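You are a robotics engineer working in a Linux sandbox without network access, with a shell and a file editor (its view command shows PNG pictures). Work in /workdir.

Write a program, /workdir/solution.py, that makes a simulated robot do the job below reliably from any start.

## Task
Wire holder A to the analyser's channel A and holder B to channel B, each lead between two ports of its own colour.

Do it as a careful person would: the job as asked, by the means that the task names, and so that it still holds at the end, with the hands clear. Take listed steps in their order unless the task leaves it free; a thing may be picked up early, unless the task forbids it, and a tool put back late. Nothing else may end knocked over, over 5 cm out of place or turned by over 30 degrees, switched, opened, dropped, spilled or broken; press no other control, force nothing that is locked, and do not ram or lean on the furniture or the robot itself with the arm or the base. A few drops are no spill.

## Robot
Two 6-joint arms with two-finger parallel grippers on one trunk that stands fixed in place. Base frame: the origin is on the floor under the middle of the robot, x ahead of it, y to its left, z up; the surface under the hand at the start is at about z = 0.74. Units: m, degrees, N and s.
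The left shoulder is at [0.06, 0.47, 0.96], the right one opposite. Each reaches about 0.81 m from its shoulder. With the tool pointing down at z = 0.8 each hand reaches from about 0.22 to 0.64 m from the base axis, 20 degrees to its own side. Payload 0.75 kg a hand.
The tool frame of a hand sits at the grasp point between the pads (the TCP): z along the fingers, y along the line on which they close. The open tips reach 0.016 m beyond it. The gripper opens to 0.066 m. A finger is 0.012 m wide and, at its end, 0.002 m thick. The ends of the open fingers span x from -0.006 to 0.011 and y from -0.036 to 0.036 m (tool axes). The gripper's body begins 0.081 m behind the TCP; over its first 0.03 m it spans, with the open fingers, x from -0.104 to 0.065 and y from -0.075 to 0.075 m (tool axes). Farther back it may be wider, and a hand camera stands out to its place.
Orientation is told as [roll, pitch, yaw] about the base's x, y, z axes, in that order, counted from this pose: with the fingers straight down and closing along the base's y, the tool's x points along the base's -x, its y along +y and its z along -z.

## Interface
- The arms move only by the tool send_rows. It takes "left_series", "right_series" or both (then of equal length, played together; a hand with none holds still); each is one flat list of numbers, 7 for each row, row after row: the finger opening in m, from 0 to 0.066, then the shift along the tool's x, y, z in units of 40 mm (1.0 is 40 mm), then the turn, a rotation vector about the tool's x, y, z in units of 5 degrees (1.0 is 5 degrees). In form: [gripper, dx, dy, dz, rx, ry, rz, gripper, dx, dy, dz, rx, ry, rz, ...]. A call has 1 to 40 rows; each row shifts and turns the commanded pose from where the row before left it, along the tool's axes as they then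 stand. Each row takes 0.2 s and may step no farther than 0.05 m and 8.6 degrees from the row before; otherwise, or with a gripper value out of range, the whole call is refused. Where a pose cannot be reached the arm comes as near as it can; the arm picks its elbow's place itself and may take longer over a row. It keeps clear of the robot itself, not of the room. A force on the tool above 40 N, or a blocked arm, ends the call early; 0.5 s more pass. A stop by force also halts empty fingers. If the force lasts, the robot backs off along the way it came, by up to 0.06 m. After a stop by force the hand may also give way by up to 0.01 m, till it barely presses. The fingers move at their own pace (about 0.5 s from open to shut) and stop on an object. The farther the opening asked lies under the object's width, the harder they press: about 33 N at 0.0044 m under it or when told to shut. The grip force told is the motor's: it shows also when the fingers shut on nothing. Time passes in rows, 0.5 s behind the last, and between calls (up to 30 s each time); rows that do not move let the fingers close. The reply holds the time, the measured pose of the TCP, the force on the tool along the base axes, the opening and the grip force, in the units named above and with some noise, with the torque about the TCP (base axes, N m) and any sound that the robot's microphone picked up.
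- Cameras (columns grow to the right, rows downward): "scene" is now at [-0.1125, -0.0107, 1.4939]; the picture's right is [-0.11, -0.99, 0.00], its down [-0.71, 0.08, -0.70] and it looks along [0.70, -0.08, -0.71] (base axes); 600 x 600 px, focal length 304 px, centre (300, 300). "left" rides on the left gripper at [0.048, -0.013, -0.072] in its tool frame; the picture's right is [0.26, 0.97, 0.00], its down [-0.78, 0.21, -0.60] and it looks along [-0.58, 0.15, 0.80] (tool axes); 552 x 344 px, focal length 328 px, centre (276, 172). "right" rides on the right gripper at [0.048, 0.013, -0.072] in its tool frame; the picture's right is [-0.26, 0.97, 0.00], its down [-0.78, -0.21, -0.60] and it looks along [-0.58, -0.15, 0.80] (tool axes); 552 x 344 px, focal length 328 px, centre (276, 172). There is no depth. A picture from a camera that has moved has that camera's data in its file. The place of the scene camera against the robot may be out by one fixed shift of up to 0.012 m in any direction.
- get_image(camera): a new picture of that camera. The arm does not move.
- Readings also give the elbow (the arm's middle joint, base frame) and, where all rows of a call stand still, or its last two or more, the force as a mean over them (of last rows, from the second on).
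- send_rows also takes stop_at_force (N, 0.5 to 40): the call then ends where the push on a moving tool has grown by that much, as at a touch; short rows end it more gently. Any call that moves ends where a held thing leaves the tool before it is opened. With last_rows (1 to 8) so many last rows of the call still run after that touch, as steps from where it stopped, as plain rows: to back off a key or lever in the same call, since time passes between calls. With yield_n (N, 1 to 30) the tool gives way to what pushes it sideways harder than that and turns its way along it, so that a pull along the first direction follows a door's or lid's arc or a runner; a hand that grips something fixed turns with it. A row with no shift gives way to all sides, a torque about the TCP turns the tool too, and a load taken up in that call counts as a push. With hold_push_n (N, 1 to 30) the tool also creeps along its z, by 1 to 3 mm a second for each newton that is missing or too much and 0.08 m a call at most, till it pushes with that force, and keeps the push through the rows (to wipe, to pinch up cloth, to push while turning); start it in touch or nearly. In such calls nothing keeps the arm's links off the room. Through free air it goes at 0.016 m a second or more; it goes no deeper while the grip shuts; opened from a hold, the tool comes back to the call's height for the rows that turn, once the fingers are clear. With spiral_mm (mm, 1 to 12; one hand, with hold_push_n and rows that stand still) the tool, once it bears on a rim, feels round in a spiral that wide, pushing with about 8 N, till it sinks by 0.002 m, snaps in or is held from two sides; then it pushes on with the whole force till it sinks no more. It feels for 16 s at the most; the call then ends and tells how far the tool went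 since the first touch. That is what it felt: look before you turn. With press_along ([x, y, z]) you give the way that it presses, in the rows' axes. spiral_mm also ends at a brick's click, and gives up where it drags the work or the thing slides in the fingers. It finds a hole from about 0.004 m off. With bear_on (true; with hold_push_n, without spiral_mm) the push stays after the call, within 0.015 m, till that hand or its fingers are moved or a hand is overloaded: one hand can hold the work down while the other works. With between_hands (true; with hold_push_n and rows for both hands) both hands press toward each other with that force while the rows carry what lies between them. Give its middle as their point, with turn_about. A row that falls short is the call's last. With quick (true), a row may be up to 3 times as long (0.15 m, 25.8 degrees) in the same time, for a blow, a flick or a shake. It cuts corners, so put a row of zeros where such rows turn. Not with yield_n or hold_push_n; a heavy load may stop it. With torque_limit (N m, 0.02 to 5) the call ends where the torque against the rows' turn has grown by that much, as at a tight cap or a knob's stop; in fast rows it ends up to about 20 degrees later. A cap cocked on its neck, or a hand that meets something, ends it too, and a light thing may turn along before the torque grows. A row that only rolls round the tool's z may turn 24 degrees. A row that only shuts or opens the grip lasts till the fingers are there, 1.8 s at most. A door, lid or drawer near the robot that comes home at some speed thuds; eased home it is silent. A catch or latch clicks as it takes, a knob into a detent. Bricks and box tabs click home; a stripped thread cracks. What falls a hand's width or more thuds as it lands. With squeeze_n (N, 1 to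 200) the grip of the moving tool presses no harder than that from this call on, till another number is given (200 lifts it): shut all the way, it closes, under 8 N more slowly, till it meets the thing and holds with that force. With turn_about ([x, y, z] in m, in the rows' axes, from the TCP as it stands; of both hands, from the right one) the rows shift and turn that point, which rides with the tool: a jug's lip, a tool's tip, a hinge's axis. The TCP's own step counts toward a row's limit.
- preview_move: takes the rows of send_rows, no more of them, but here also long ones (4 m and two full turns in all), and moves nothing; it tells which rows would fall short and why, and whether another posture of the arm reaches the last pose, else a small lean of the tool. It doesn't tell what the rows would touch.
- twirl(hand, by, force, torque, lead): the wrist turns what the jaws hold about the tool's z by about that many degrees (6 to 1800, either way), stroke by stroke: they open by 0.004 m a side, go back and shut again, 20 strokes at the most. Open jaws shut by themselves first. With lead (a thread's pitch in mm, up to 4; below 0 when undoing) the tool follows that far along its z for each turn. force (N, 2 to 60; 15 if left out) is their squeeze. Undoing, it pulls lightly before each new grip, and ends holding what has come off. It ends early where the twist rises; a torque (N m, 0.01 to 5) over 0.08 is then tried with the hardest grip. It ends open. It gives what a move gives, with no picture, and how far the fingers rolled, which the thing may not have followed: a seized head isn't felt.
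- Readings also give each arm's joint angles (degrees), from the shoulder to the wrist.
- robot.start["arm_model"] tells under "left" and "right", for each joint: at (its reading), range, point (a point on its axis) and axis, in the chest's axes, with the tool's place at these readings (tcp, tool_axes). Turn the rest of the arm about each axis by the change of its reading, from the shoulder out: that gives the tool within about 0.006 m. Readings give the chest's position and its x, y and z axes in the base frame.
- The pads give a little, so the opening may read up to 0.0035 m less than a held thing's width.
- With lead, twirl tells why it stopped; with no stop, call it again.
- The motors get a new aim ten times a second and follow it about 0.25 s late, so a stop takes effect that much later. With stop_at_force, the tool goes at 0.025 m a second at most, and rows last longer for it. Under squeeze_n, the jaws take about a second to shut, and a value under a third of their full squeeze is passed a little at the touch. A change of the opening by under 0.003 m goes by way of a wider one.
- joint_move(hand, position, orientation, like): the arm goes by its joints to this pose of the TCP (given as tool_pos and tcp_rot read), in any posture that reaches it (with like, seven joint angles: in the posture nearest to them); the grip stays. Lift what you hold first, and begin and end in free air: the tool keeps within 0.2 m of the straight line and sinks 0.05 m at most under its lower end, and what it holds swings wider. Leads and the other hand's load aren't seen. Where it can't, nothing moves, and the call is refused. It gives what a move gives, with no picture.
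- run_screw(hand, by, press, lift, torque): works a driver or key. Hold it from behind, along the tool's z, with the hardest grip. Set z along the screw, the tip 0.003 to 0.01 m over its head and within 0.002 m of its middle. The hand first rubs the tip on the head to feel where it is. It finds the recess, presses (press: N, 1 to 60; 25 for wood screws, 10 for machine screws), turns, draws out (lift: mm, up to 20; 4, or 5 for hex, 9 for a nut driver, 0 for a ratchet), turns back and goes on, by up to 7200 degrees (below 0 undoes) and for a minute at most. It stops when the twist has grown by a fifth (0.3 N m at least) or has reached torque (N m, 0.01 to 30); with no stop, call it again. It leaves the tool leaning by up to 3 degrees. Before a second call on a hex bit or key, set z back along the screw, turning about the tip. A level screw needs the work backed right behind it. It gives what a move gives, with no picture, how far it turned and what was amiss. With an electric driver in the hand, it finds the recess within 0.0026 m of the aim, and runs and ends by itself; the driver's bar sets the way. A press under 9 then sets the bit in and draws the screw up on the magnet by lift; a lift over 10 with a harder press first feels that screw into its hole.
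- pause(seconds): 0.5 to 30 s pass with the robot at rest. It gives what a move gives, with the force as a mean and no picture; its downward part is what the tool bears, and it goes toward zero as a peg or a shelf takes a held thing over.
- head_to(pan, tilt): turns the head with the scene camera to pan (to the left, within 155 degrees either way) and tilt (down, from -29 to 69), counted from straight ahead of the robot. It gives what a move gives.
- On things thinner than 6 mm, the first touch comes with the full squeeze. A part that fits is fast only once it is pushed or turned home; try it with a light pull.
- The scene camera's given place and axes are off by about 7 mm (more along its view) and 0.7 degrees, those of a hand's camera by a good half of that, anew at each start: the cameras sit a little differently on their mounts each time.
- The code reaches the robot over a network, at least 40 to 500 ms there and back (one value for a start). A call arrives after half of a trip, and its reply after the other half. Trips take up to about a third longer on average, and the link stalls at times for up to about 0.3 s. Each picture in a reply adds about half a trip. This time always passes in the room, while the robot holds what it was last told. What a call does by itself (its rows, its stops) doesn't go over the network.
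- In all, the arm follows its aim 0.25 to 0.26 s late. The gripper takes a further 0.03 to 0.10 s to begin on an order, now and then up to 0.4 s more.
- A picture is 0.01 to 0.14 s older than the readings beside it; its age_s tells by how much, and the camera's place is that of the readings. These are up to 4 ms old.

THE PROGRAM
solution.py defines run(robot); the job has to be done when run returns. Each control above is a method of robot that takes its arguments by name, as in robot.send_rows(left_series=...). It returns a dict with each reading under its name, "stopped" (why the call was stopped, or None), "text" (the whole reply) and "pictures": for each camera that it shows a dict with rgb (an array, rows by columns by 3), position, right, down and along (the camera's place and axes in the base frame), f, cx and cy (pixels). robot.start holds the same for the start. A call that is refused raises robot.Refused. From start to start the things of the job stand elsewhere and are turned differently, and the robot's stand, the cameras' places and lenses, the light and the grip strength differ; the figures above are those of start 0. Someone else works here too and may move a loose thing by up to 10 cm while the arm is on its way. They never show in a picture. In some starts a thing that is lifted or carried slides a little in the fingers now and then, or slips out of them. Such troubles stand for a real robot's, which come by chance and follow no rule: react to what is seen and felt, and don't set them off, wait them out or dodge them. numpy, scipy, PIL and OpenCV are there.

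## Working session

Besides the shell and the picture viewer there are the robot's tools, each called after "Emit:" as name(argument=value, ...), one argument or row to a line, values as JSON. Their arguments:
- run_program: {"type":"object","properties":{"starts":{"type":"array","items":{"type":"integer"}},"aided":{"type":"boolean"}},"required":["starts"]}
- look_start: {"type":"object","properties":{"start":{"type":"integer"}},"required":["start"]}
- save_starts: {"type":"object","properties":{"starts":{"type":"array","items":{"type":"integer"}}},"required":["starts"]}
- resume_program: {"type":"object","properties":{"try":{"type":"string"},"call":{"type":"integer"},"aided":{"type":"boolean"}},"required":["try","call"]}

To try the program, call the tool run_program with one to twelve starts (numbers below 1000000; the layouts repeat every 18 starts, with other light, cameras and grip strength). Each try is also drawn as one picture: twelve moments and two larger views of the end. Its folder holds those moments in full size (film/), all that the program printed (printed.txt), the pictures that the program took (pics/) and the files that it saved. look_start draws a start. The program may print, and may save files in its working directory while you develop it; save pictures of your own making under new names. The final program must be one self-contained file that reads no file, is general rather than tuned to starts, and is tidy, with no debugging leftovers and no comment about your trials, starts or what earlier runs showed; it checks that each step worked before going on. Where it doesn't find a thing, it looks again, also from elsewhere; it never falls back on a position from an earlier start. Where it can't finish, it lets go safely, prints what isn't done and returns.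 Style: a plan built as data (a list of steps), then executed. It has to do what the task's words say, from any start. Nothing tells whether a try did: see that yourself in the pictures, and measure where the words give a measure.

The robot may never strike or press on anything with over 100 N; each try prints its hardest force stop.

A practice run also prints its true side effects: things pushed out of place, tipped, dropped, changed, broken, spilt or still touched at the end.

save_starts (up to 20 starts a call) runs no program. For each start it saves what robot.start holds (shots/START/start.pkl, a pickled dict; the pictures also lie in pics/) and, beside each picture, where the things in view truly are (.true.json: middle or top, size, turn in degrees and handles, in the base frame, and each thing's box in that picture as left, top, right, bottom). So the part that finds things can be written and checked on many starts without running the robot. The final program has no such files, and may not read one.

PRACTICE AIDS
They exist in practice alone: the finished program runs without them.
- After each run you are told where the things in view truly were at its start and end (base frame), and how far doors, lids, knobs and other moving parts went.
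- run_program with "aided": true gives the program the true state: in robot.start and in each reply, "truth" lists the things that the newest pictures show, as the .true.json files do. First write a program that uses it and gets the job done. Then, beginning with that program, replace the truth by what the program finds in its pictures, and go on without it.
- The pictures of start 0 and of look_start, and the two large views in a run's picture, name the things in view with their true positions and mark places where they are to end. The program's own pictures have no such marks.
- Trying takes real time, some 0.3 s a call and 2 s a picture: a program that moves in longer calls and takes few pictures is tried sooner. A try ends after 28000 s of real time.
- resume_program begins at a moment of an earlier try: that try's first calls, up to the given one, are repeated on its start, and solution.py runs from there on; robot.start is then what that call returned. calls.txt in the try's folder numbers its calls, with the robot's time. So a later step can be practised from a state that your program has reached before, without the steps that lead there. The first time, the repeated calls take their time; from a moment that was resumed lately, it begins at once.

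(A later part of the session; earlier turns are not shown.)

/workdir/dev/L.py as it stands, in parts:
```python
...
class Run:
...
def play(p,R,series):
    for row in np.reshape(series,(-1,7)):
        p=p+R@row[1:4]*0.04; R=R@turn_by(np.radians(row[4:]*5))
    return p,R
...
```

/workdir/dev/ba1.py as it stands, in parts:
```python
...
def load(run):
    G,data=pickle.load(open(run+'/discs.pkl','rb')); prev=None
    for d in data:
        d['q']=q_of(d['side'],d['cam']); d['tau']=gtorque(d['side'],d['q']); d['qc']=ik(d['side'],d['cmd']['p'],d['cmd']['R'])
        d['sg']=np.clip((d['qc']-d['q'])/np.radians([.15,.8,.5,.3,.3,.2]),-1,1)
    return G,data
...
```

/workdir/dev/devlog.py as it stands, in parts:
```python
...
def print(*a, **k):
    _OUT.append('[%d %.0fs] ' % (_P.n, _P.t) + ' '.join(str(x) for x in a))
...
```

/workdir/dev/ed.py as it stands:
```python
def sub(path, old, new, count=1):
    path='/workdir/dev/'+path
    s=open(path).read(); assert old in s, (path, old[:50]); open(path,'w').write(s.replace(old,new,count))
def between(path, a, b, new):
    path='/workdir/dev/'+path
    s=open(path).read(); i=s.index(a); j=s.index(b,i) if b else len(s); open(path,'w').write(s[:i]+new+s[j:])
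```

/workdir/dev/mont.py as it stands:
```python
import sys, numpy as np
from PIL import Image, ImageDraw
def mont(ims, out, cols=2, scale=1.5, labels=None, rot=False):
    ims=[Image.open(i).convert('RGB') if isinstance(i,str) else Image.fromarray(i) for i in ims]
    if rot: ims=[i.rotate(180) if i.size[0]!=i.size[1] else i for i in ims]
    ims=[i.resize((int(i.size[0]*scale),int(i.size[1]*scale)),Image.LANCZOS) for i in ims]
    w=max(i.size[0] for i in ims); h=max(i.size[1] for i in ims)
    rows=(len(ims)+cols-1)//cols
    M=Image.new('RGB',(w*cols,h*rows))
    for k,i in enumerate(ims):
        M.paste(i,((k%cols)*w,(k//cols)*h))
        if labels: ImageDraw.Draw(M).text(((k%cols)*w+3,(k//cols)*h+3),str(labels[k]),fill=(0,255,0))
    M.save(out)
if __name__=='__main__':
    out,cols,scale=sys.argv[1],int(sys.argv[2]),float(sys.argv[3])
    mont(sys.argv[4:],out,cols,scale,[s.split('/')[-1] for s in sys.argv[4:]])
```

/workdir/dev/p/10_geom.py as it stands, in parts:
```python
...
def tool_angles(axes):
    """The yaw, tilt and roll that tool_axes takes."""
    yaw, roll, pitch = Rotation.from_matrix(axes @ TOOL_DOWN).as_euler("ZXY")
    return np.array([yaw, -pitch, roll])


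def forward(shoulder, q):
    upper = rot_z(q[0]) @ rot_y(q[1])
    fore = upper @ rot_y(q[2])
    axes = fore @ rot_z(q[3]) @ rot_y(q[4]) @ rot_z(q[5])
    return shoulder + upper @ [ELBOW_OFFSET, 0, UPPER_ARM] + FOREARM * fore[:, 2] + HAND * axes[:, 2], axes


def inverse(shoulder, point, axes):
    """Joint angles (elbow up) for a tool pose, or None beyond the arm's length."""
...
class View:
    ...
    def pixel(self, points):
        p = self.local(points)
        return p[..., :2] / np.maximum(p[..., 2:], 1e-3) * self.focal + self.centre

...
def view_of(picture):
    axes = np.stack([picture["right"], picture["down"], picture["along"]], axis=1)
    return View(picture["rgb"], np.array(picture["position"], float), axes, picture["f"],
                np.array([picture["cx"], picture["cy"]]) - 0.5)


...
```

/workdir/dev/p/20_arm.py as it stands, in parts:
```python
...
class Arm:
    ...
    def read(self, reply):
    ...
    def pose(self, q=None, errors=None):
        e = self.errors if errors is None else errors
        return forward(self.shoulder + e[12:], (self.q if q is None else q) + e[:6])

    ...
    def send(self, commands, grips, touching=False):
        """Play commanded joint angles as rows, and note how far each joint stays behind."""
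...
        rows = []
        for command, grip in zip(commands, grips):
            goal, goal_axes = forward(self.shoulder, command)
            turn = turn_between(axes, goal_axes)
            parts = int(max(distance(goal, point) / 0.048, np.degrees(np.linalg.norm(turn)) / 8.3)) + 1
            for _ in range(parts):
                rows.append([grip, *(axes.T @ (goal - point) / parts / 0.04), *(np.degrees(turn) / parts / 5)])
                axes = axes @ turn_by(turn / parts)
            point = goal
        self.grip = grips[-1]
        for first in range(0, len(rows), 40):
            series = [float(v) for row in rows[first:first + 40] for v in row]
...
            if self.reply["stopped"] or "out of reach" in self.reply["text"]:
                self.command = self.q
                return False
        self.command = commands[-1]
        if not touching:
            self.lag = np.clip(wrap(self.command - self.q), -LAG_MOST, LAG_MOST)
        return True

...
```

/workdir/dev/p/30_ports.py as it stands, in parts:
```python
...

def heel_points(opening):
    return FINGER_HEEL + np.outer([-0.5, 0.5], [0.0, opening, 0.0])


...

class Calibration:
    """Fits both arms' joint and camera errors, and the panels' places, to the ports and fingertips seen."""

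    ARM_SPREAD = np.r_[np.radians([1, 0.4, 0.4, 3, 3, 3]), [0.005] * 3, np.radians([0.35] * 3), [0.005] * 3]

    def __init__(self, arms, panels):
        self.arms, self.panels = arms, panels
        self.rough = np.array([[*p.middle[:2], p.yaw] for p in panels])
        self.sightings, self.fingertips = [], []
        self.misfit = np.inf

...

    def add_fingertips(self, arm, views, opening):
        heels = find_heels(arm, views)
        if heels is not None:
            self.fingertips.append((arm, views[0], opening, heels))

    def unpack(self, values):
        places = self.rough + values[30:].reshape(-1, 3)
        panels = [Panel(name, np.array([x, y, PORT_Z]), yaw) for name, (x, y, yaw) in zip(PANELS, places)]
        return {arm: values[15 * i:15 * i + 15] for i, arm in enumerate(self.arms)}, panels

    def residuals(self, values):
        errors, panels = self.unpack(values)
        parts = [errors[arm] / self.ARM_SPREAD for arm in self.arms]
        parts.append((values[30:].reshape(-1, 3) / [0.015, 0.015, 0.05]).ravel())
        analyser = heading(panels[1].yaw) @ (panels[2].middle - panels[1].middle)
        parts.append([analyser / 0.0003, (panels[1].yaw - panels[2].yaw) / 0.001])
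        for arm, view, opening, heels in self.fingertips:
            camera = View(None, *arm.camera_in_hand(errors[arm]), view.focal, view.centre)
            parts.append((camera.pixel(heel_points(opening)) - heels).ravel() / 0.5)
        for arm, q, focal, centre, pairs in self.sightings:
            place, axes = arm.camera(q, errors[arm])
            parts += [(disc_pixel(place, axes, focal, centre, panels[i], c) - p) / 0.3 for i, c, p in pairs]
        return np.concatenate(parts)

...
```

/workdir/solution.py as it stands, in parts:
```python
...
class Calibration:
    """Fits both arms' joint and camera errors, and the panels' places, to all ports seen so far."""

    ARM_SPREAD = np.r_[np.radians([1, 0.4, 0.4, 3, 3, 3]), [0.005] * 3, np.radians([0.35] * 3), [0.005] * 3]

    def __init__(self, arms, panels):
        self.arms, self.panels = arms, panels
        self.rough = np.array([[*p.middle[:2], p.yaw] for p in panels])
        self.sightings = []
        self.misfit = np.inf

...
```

```bash
cd /workdir/dev; python3 - <<'E'
from ed import *
s=open('p/30_ports.py').read()
i=s.index('def heel_points'); j=s.index('class Calibration'); s=s[:i]+s[j:]
i=s.index('    def add_fingertips'); j=s.index('    def unpack'); s=s[:i]+s[j:]
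i=s.index('        for arm, view, opening, heels'); j=s.index('        for arm, q, focal'); s=s[:i]+s[j:]
s=s.replace('self.sightings, self.fingertips = [], []','self.sightings = []').replace('to the ports and fingertips seen','to all ports seen')
open('p/30_ports.py','w').write(s)
from L import *
r=Run('011_start8'); a=r.arms['right']
m=max(n for n in range(91) if r.log[n][0]=='send_rows' and 'right_series' in r.log[n][1]); a.read(r.log[m][2]); p,R=forward(a.shoulder,a.q)
S=np.reshape(r.log[92][1]['right_series'],(-1,7))
for i,row in enumerate(S):
    p,R=play(p,R,row)
    if i>10: print(i+1,p.round(3),np.degrees(tool_angles(R)).round(0),np.degrees(inverse(a.shoulder,p,R)).round(0))
print(r.log[92][2]['text'][:900])
E
```

```text
12 [ 0.289 -0.514  0.928] [-60. -13.   2.] [-19. -12. 130.  10.  70.  36.]
13 [ 0.292 -0.516  0.918] [-65. -14.   1.] [-20. -10. 131.  11.  68.  39.]
14 [ 0.294 -0.518  0.907] [-70. -14.   1.] [-21.  -8. 132.  12.  66.  43.]
15 [ 0.297 -0.52   0.897] [-75. -15.   1.] [-22.  -7. 132.  14.  64.  46.]
16 [ 0.299 -0.522  0.886] [-80. -16.   0.] [-23.  -5. 133.  15.  61.  48.]
17 [ 0.302 -0.525  0.876] [-85. -16.  -0.] [-24.  -3. 134.  17.  59.  51.]
18 [ 0.304 -0.527  0.865] [-90. -17.  -0.] [-25.  -1. 134.  18.  56.  53.]
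19 [ 0.307 -0.529  0.855] [-95. -17.  -1.] [-26.   0. 135.  20.  53.  56.]
20 [ 0.309 -0.531  0.844] [-100.  -18.   -1.] [-27.   2. 136.  22.  51.  58.]
21 [ 0.309 -0.531  0.844] [-100.  -18.   -1.] [-27.   2. 136.  22.  51.  58.]
22 [ 0.309 -0.531  0.844] [-100.  -18.   -1.] [-27.   2. 136.  22.  51.  58.]
time: 151.5
left_tool_pos: [0.2537, 0.4991, 1.0593]
left_tcp_rot: [-0.8, 2.1, 1.2]
left_ft_force: [-0.7, -0.5, -0.5]
left_torque: [0.02, 0.05, 0.02]
left_gripper_width: 0.066
left_gripper_force: 0.2
left_joint angles: [-9.1, -29.6, 0.0, 118.0, 0.5, 93.9, -7.8]
left_elbow: [-0.0342, 0.4568, 1.2525]
right_tool_pos: [0.2985, -0.5138, 0.9093]
right_tcp_rot: [2.9, 13.8, -69.4]
right_ft_force: [-2.3, 1.7, -3.1]
right_torque: [-0.06, -0.15, -0.06]
right_gripper_width: 0.0657
right_gripper_force: 0.0
right_joint angles: [-20.6, -9.3, 0.0, 132.1, 13.7, 64.8, 42.5]
right_elbow: [0.0724, -0.4745, 1.2657]
right joints allow a turn about the tool's z of: [130.0, -210.0]
chest position: [-0.0002, -0.0001, 0.96]
chest axes: [[1.0, 0.0, 0.0], [0.0, 1.0, 0.0], [0.0, 0.0, 1.0]]
head pan, tilt: [-5.0, 44.2]
stops so far: 1, the hardest at 40 N
stopped in row 17 (right hand): the force on the tool passed it
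```

View /workdir/runs/011_start8/pics/000_scene.png

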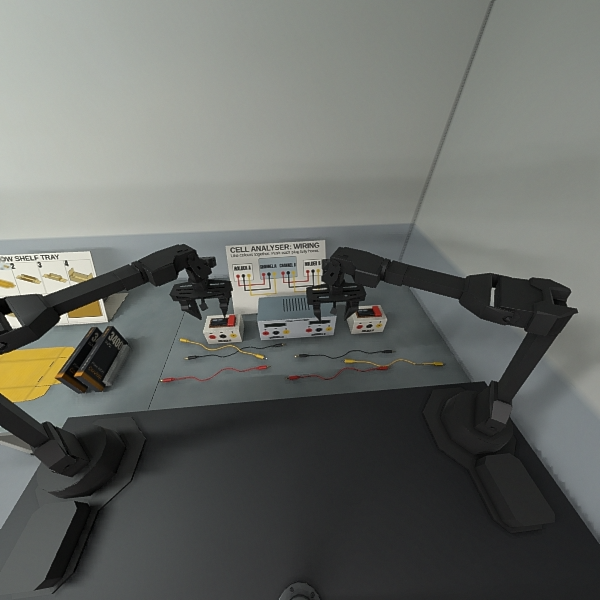

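```bash
cd /workdir/dev; python3 - <<'E'
from L import *
rows=[]
for path in ['010_start0','010_start1','010_start2','010_start3']+[f'011_start{s}' for s in (1,2,4,5,6,7,8,9)]:
    r=Run(path)
    for n,(name,kw,d) in enumerate(r.log):
        if name!='send_rows': continue
        side='left' if 'left_series' in kw else 'right'; a=r.arms[side]; a.read(d); p,R=a.pose()
        if (np.degrees(a.q[2])>124 and not (path=='011_start8' and d['stopped'])): rows.append((np.degrees(a.q[2]),path[4:],n,side[0],p.round(2),np.degrees(tool_angles(R)).round(0),np.degrees(a.q).round(0),a.force.round(0),bool(d['stopped'])))
rows.sort(key=lambda x:-x[0]); print(len(rows))
for x in rows[:60:4]: print(*x[1:])
r=Run('011_start8'); print([d['stopped'][15:17] for _,_,d in r.log if d.get('stopped')]); print(r.log[92][2]['text'][860:]); print(r.log[92][2]['time']-r.log[91][2]['time'])
E
ls ../runs/011_start8/film
```

```text
421
start5 31 r [ 0.32 -0.41  0.82] [ 2. 40. -0.] [  23.    3.  163. -149.   27.  170.] [1. 2. 5.] False
start1 31 r [ 0.36 -0.37  0.79] [-2. 35.  3.] [  28.   13.  149. -135.   25.  160.] [2. 1. 3.] False
start3 264 r [ 0.24 -0.49  0.76] [-118.   11.   -8.] [ -1.  13. 149. -14.  31. 126.] [ 2. -0.  4.] False
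start9 31 r [ 0.38 -0.37  0.8 ] [ 3. 40. -1.] [  25.   13.  148. -139.   24.  162.] [1. 1. 3.] False
start2 33 r [ 0.3  -0.26  0.9 ] [-9. 31. 25.] [ 52. -12. 147. -62.  18. 123.] [ 5.  5. -1.] False
start6 29 r [ 0.4  -0.35  0.79] [ 1. 37.  2.] [  26.   15.  143. -133.   22.  156.] [1. 1. 4.] False
start9 254 r [ 0.31 -0.45  0.84] [-94. -15.   1.] [ -7.  -1. 141.  23.  44.  72.] [ 6. -1. -2.] False
start6 353 r [ 0.32 -0.32  0.76] [90. 35. -0.] [   6.   22.  140.   73.   40. -152.] [1. 0. 3.] False
start9 258 r [ 0.29 -0.45  0.77] [-116.   11.   -1.] [ 12.  14. 140. -14.  35. 143.] [-0. -1.  3.] False
start5 41 r [ 0.3  -0.2   0.87] [-7. 31. 23.] [ 59.   1. 140. -77.  20. 145.] [ 4.  6. -4.] False
start9 262 r [ 0.3  -0.45  0.76] [-117.   11.   -0.] [ 12.  17. 140. -15.  32. 145.] [ 1. -1. -4.] False
start7 487 r [ 0.3  -0.52  0.76] [-94.  11.  -8.] [ -4.  18. 138. -16.  33. 104.] [ 5. -0.  0.] False
start7 485 r [ 0.31 -0.52  0.76] [-94.  11.  -7.] [ -4.  18. 137. -16.  33. 104.] [ 7. -0. 12.] False
start7 482 r [ 0.31 -0.52  0.77] [-94.  11.  -8.] [ -4.  16. 137. -15.  36. 103.] [ 6. -0. -6.] False
start7 479 r [ 0.31 -0.52  0.79] [-94.  10.  -7.] [ -5.  13. 137. -13.  39. 101.] [ 2. -0.  3.] False
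['17', '18', '17', '17', '17', '17', '17', '19', '17', '17', '18', '17', '17', '17', '18', '17', '17', '17', '17', '18', '18', '17', '18', '17', '17', '17', '18', '17', '17', '18', '18', '17', '17', '18', '18', '17', '18', '17', '17', '18']
t hand): the force on the tool passed its limit at 40 N (the readings are from after the stop); the commanded pose is now the measured one
3.8000000000000114
00_0s.png
01_37s.png
02_87s.png
03_130s.png
04_187s.png
05_295s.png
06_412s.png
07_632s.png
08_746s.png
09_876s.png
10_1078s.png
11_1222s.png
```

```bash
cd /workdir/dev; python3 - <<'E'
from L import *
import json
ims=[]
for s in (8,2):
    d=json.load(open(f'/workdir/runs/011_start{s}/pics/000_scene.json')); 
    if s==8: print(d.keys())
    P=pickle.load(open(f'/workdir/runs/011_start{s}/log.pkl','rb'))[0]
    n=[i for i,x in enumerate(P) if 'scene' in x[2].get('pictures',{})][0]; pic=dict(P[n][2]['pictures']['scene']); 
    f=sorted(glob.glob(f'/workdir/runs/011_start{s}/pics/*scene.png'))[1]; pic['rgb']=np.array(Image.open(f).convert('RGB')); v=view_of(pic); r=Run(f'011_start{s}')
    hb=r.panels[3].middle; K=2; im=cv2.resize((255*(v.rgb/255.)**0.6).astype(np.uint8),None,fx=K,fy=K,interpolation=cv2.INTER_CUBIC)
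    for dy,c in ((-0.28,(255,0,0)),(-0.33,(0,255,0)),(-0.38,(0,0,255))):
        for x in np.arange(hb[0]-0.28,hb[0]+0.4,0.02): cv2.circle(im,tuple((v.pixel([x,hb[1]+dy,0.74])*K).astype(int)),1,c,-1)
        for z in np.arange(0.74,1.5,0.02): cv2.circle(im,tuple((v.pixel([hb[0]+0.38,hb[1]+dy,z])*K).astype(int)),1,c,-1)
    ims.append(im[200:900,600:1200].copy())
mont(ims,'/tmp/a.png',2,1)
E
```

```text
dict_keys(['position', 'right', 'down', 'along', 'f', 'cx', 'cy', 'age_s'])
```

View /tmp/a.png

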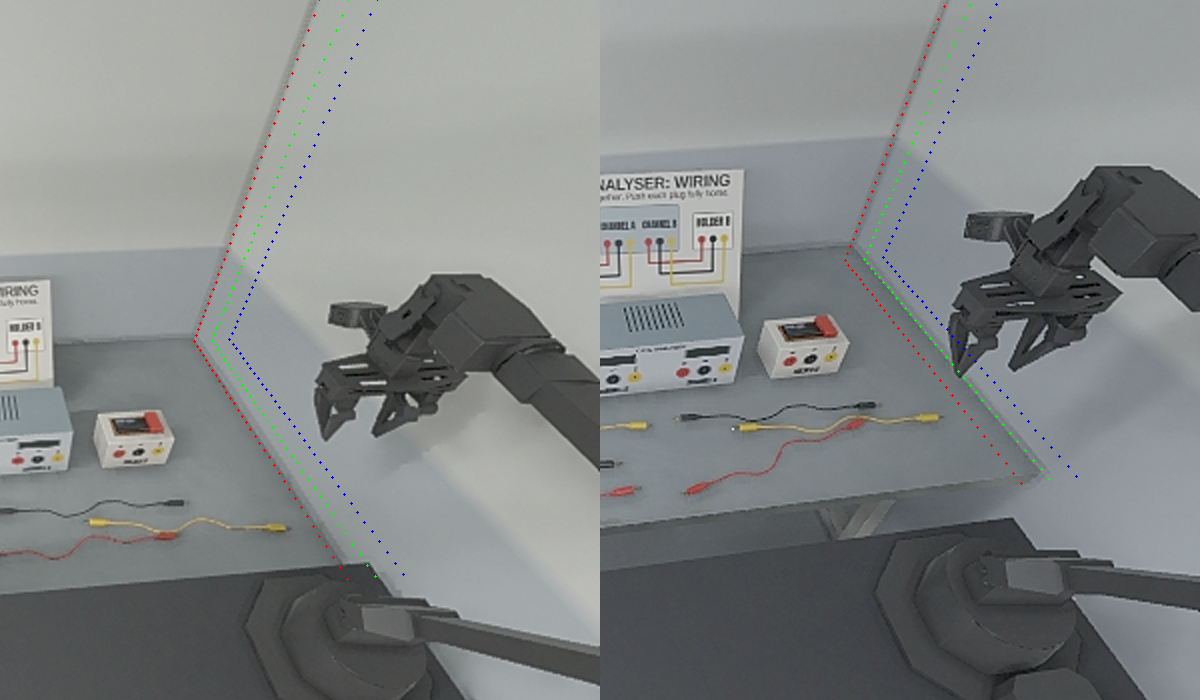

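```bash
cd /workdir; wc -l dev/p/*.py dev/*.py; cat dev/build.sh; cat dev/p/10_geom.py dev/p/20_arm.py
```

```text
   180 dev/p/10_geom.py
   169 dev/p/20_arm.py
   172 dev/p/30_ports.py
   238 dev/p/40_plugs.py
    98 dev/p/45_hold.py
   100 dev/p/50_room.py
   312 dev/p/60_plan.py
   356 dev/p/70_job.py
    40 dev/L.py
    16 dev/ba0.py
    62 dev/ba1.py
    26 dev/ba2.py
    41 dev/base.py
    72 dev/devlog.py
    63 dev/discs0.py
     6 dev/ed.py
    17 dev/exp.py
    56 dev/exp_common.py
    18 dev/fr0.py
    28 dev/kin.py
    29 dev/kin0.py
    16 dev/mont.py
    17 dev/rect0.py
    21 dev/scene0.py
    19 dev/t_cal.py
    29 dev/t_cal2.py
    16 dev/t_fing.py
    15 dev/t_hold.py
    25 dev/t_hold2.py
    27 dev/t_map.py
    14 dev/t_plan.py
    13 dev/t_push.py
    26 dev/t_seat.py
     8 dev/v_calls.py
     8 dev/v_hand.py
     8 dev/v_pics.py
    17 dev/v_zoom.py
  2378 total
#!/bin/bash
cd /workdir
case $1 in
 exp) cat dev/p/[1-5]*.py dev/exp_common.py dev/exp.py dev/devlog.py > solution.py;;
 dev) cat dev/p/*.py dev/devlog.py > solution.py;;
 final) cat dev/p/*.py > solution.py;;
esac
python3 -m py_compile solution.py
import itertools
from dataclasses import dataclass

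import cv2
import numpy as np
from scipy.optimize import least_squares
from scipy.sparse import coo_matrix
from scipy.sparse.csgraph import dijkstra
from scipy.spatial.transform import Rotation

# The bench and the equipment (metres).
TABLE_Z = 0.74
PORT_Z = TABLE_Z + 0.045
PORT_PITCH = 0.04
DISC_RADIUS = 0.0124
COLOURS = ("red", "black", "yellow")
PANELS = ("holder A", "channel A", "channel B", "holder B")
PLUG_RADIUS = 0.006
HALF_BODY = 0.014
BOOT_LENGTH = 0.010
PIN_LENGTH = {"red": 0.016, "black": 0.016, "yellow": 0.014}
PLUG_Z = TABLE_Z + PLUG_RADIUS
CABLE_RADIUS = 0.0023
CABLE_LENGTH = 0.3
BENCH_DEPTH = 0.266
LOOP_REACH = (0.14, 0.178)  # out from the panels and to each side, with room for the fingers

# The robot. Joint angles are kept in radians, each counted about a +y or +z axis.
SIDES = {"left": 1.0, "right": -1.0}
ELBOW_OFFSET, UPPER_ARM, FOREARM, HAND = 0.0595, 0.3, 0.3, 0.1997
JOINT_LOW = np.radians([-150, -95, 12, -150, 14, -170])
JOINT_HIGH = np.radians([150, 67.5, 172, 150, 122, 170])
LAG_UP = np.radians([0.10, 0.45, 0.28, 0.15, 0.2, 0.12])
LAG_DOWN = np.radians([0.10, 0.85, 0.28, 0.15, 0.2, 0.12])
LAG_MOST = np.radians([0.25, 1.4, 0.7, 0.5, 0.5, 0.4])
STIFFNESS = np.array([135.0, 260.0, 400.0, 70.0, 200.0, 30.0])  # N m per radian
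WIDE_OPEN = 0.066
FINGER_HEEL = np.array([0.008, 0.0, 0.016])
TOOL_DOWN = np.diag([-1.0, 1.0, -1.0])
UP = np.array([0.0, 0.0, 1.0])


# ---------------------------------------------------------------- geometry

def rot_x(a):
    c, s = np.cos(a), np.sin(a)
    return np.array([[1.0, 0, 0], [0, c, -s], [0, s, c]])


def rot_y(a):
    c, s = np.cos(a), np.sin(a)
    return np.array([[c, 0, s], [0, 1.0, 0], [-s, 0, c]])


def rot_z(a):
    c, s = np.cos(a), np.sin(a)
    return np.array([[c, -s, 0], [s, c, 0], [0, 0, 1.0]])


def turn_by(vector):
    return cv2.Rodrigues(np.asarray(vector, float))[0]


def turn_between(a, b):
    """The rotation vector, in the axes of a, that turns a into b."""
    return Rotation.from_matrix(a.T @ b).as_rotvec()


def heading(yaw):
    return np.array([np.cos(yaw), np.sin(yaw), 0.0])


def wrap(angle):
    return (angle + np.pi) % (2 * np.pi) - np.pi


def unit(v):
    return v / np.linalg.norm(v, axis=-1, keepdims=True)


def distance(a, b):
    return float(np.linalg.norm(np.asarray(a) - b))


def tool_axes(yaw, tilt, roll=0.0):
    """Fingers tilted forward from straight down, rolled about the heading, then turned to it."""
    return rot_z(yaw) @ rot_x(roll) @ rot_y(-tilt) @ TOOL_DOWN


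def tool_angles(axes):
    """The yaw, tilt and roll that tool_axes takes."""
    yaw, roll, pitch = Rotation.from_matrix(axes @ TOOL_DOWN).as_euler("ZXY")
    return np.array([yaw, -pitch, roll])


def forward(shoulder, q):
    upper = rot_z(q[0]) @ rot_y(q[1])
    fore = upper @ rot_y(q[2])
    axes = fore @ rot_z(q[3]) @ rot_y(q[4]) @ rot_z(q[5])
    return shoulder + upper @ [ELBOW_OFFSET, 0, UPPER_ARM] + FOREARM * fore[:, 2] + HAND * axes[:, 2], axes


def inverse(shoulder, point, axes):
    """Joint angles (elbow up) for a tool pose, or None beyond the arm's length."""
    wrist = point - HAND * axes[:, 2] - shoulder
    link, bend = np.hypot(ELBOW_OFFSET, UPPER_ARM), np.arctan2(ELBOW_OFFSET, UPPER_ARM)
    cosine = (wrist @ wrist - link ** 2 - FOREARM ** 2) / (2 * link * FOREARM)
    if abs(cosine) > 1:
        return None
    elbow = np.arccos(cosine)
    waist = np.arctan2(wrist[1], wrist[0])
    lift = np.arctan2(np.hypot(*wrist[:2]), wrist[2]) - bend
    lift -= np.arctan2(FOREARM * np.sin(elbow), link + FOREARM * cosine)
    m = (rot_z(waist) @ rot_y(lift + elbow + bend)).T @ axes
    return np.array([waist, lift, elbow + bend, np.arctan2(m[1, 2], m[0, 2]),
                     np.arccos(np.clip(m[2, 2], -1, 1)), np.arctan2(m[2, 1], -m[2, 0])])


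@dataclass
class View:
    """A picture with its camera's place; the columns of axes are right, down and along."""
    rgb: np.ndarray
    place: np.ndarray
    axes: np.ndarray
    focal: float
    centre: np.ndarray

    def local(self, points):
        return (np.asarray(points) - self.place) @ self.axes

    def pixel(self, points):
        p = self.local(points)
        return p[..., :2] / np.maximum(p[..., 2:], 1e-3) * self.focal + self.centre

    def ray(self, pixels):
        p = (np.asarray(pixels, float) - self.centre) / self.focal
        return p @ self.axes[:, :2].T + self.axes[:, 2]

    def at_height(self, pixels, z):
        ray = self.ray(pixels)
        return self.place + ray * ((z - self.place[2]) / ray[..., 2:])

    def shows(self, points, margin=0):
        p = self.pixel(points)
        return np.all((p >= margin) & (p <= np.array(self.rgb.shape[1::-1]) - 1 - margin), axis=-1)


def view_of(picture):
    axes = np.stack([picture["right"], picture["down"], picture["along"]], axis=1)
    return View(picture["rgb"], np.array(picture["position"], float), axes, picture["f"],
                np.array([picture["cx"], picture["cy"]]) - 0.5)


@dataclass
class Panel:
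    """A row of three ports: red, black, yellow from left to right. Plugs go in along yaw."""
    name: str
    middle: np.ndarray
    yaw: float

    def port(self, colour):
        return self.middle + (COLOURS.index(colour) - 1) * PORT_PITCH * heading(self.yaw - np.pi / 2)


@dataclass(frozen=True)
class Port:
    panel: int
    colour: str

    def __str__(self):
        return f"the {self.colour} port of {PANELS[self.panel]}"

    def partner(self):
        """The port that the other end of this port's lead belongs in."""
        return Port(self.panel ^ 1, self.colour)


ALL_PORTS = [Port(panel, colour) for panel in range(len(PANELS)) for colour in COLOURS]


# ---------------------------------------------------------------- the arms

class Setback(Exception):
    """A step did not work; the plan is made anew from what is seen."""


class Arm:
    """One arm, moved in the bench's frame through a calibrated model of its joints."""

    def __init__(self, robot, side):
        self.robot, self.side, self.sign = robot, side, SIDES[side]
        self.shoulder = np.array([0.06, 0.47 * self.sign, 0.96])
        self.errors = np.zeros(15)  # joint offsets, camera shift, camera turn, shoulder shift
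        along = unit(np.array([-0.5767, 0.1528 * self.sign, 0.8025]))
        right = unit(np.array([0.1528 * self.sign, 0.5767, 0.0]))
        self.mount = np.stack([right, np.cross(along, right), along], axis=1)
        self.mount_place = np.array([0.0483, -0.0129 * self.sign, -0.0725])
        self.grip = WIDE_OPEN
        self.lag = np.zeros(6)  # how far friction kept each joint behind in the last free move
        self.heard_pop = False  # a plug pops when it is pulled out of its port
        self.read(robot.start)
        self.command = self.q

    def read(self, reply):
        self.reply = reply
        self.heard_pop |= self.heard("pop")
        axes = Rotation.from_euler("xyz", reply[self.side + "_tcp_rot"], degrees=True).as_matrix() @ TOOL_DOWN
        self.q = inverse(self.shoulder, np.array(reply[self.side + "_tool_pos"]), axes)
        if self.q is None:
            mirror = [-self.sign, 1, 1, -self.sign, 1, -self.sign]
            self.q = np.radians(np.delete(reply[self.side + "_joint angles"], 2)) * mirror
        self.width = reply[self.side + "_gripper_width"]
        self.force = np.array(reply[self.side + "_ft_force"])

    def heard(self, sound):
        return sound in self.reply.get("text", "").partition("heard:")[2]

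    def pose(self, q=None, errors=None):
        e = self.errors if errors is None else errors
        return forward(self.shoulder + e[12:], (self.q if q is None else q) + e[:6])

    def camera_in_hand(self, errors=None):
        e = self.errors if errors is None else errors
        return self.mount_place + e[6:9], turn_by(e[9:12]) @ self.mount

    def camera(self, q=None, errors=None):
        point, axes = self.pose(q, errors)
        place, turn = self.camera_in_hand(errors)
        return point + axes @ place, axes @ turn

    def solve(self, point, axes):
        """The joint readings for a true pose, or None where it is out of reach."""
        q = inverse(self.shoulder + self.errors[12:], np.asarray(point), axes)
        if q is None:
            return None
        q = q - self.errors[:6]
        return q if np.all((q > JOINT_LOW) & (q < JOINT_HIGH)) else None

    def jacobian(self, q):
        """How the tool shifts and turns, in the bench's axes, with each joint."""
        point, axes = self.pose(q)
        nearby = [self.pose(q + step) for step in 1e-5 * np.eye(6)]
        return np.array([np.r_[p - point, axes @ turn_between(axes, a)] for p, a in nearby]).T / 1e-5

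    def aim(self, target, axes, reach, row=172):
        """The pose in which the camera sees a target from a distance, in a row of its picture."""
        place, turn = self.camera_in_hand()
        return target - axes @ (place + reach * unit(turn @ [0.0, (row - 172) / 328, 1.0])), axes

    def picture(self):
        view = view_of(self.robot.get_image(camera=self.side)["pictures"][self.side])
        view.place, view.axes = self.camera()
        return view

    def send(self, commands, grips, touching=False):
        """Play commanded joint angles as rows, and note how far each joint stays behind."""
        point, axes = forward(self.shoulder, self.command)
        rows = []
        for command, grip in zip(commands, grips):
            goal, goal_axes = forward(self.shoulder, command)
            turn = turn_between(axes, goal_axes)
            parts = int(max(distance(goal, point) / 0.048, np.degrees(np.linalg.norm(turn)) / 8.3)) + 1
            for _ in range(parts):
                rows.append([grip, *(axes.T @ (goal - point) / parts / 0.04), *(np.degrees(turn) / parts / 5)])
                axes = axes @ turn_by(turn / parts)
            point = goal
        self.grip = grips[-1]
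        for first in range(0, len(rows), 40):
            series = [float(v) for row in rows[first:first + 40] for v in row]
            self.read(self.robot.send_rows(**{self.side + "_series": series}))
            if self.reply["stopped"] or "out of reach" in self.reply["text"]:
                self.command = self.q
                return False
        self.command = commands[-1]
        if not touching:
            self.lag = np.clip(wrap(self.command - self.q), -LAG_MOST, LAG_MOST)
        return True

    def follow(self, targets, grip=None, rest=0):
        """Pass through joint readings, leading each joint by what its friction takes away."""
        q, lag, commands = self.q, self.lag, []
        for target in targets:
            step = target - q
            moving = np.abs(step) > np.radians(0.03)
            lead = np.where(step > 0, np.maximum(lag, LAG_UP), np.minimum(lag, -LAG_DOWN))
            q, lag = np.where(moving, target, q), np.where(moving, lead, lag)
            commands.append(q + lag)
        commands += commands[-1:] * rest
        return self.send(commands, [self.grip if grip is None else grip] * len(commands))

    def line(self, point, axes, start, step):
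        """Joint readings up to a pose: along a straight line where the wrist allows it, else evenly."""
        goal = self.solve(point, axes)
        if goal is None:
            return None
        origin, origin_axes = self.pose(start)
        before = tool_angles(origin_axes)
        change = wrap(tool_angles(axes) - before)
        by_joints = (goal[0] - goal[5]) - (start[0] - start[5])
        change[0] += 2 * np.pi * np.round((by_joints - change[0]) / (2 * np.pi))
        count = int(max(distance(point, origin) / step, np.linalg.norm(change) / (step * 4))) + 1
        shares = np.arange(1, count + 1) / count
        way = [self.solve(origin + t * (point - origin), tool_axes(*(before + t * change))) for t in shares]
        if any(q is None for q in way) or np.abs(np.diff([start] + way, axis=0)).max() > 0.5:
            count = max(count, int(np.abs(goal - start).max() / (step * 5)) + 1)
            way = list(np.linspace(start, goal, count + 1)[1:])
        return way

    def way(self, poses, step=0.03):
        """Joint readings along straight ways through poses, or None if one is out of reach."""
        way = [self.q]
        for point, axes in poses:
            part = self.line(point, axes, way[-1], step)
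            if part is None:
                return None
            way += part
        return way[1:]

    def go(self, way, **options):
        if way is None:
            raise Setback(f"the {self.side} arm cannot reach its goal")
        if not self.follow(way, **options):
            raise Setback(f"the {self.side} arm was stopped on its way: {self.reply['stopped']}")

    def move(self, *poses, step=0.03, **options):
        self.go(self.way(poses, step), **options)

    def settle(self, point, axes, tolerance, tries=3):
        """Go to a pose close by, correcting what the joints fall short; tell what is left."""
        for _ in range(tries):
            self.move((point, axes), step=0.006)
            if distance(self.pose()[0], point) < tolerance:
                break
        return self.pose()[0] - point

    def set_grip(self, opening, rest=3):
        self.send([self.command] * rest, [opening] * rest, touching=True)

    def relax(self):
        """Stop pressing on what the hand touches."""
        self.send([self.q], [self.grip])



def hand_view(arm, view):
    """The same picture with its camera placed in the tool frame."""
    return View(view.rgb, *arm.camera_in_hand(), view.focal, view.centre)
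```

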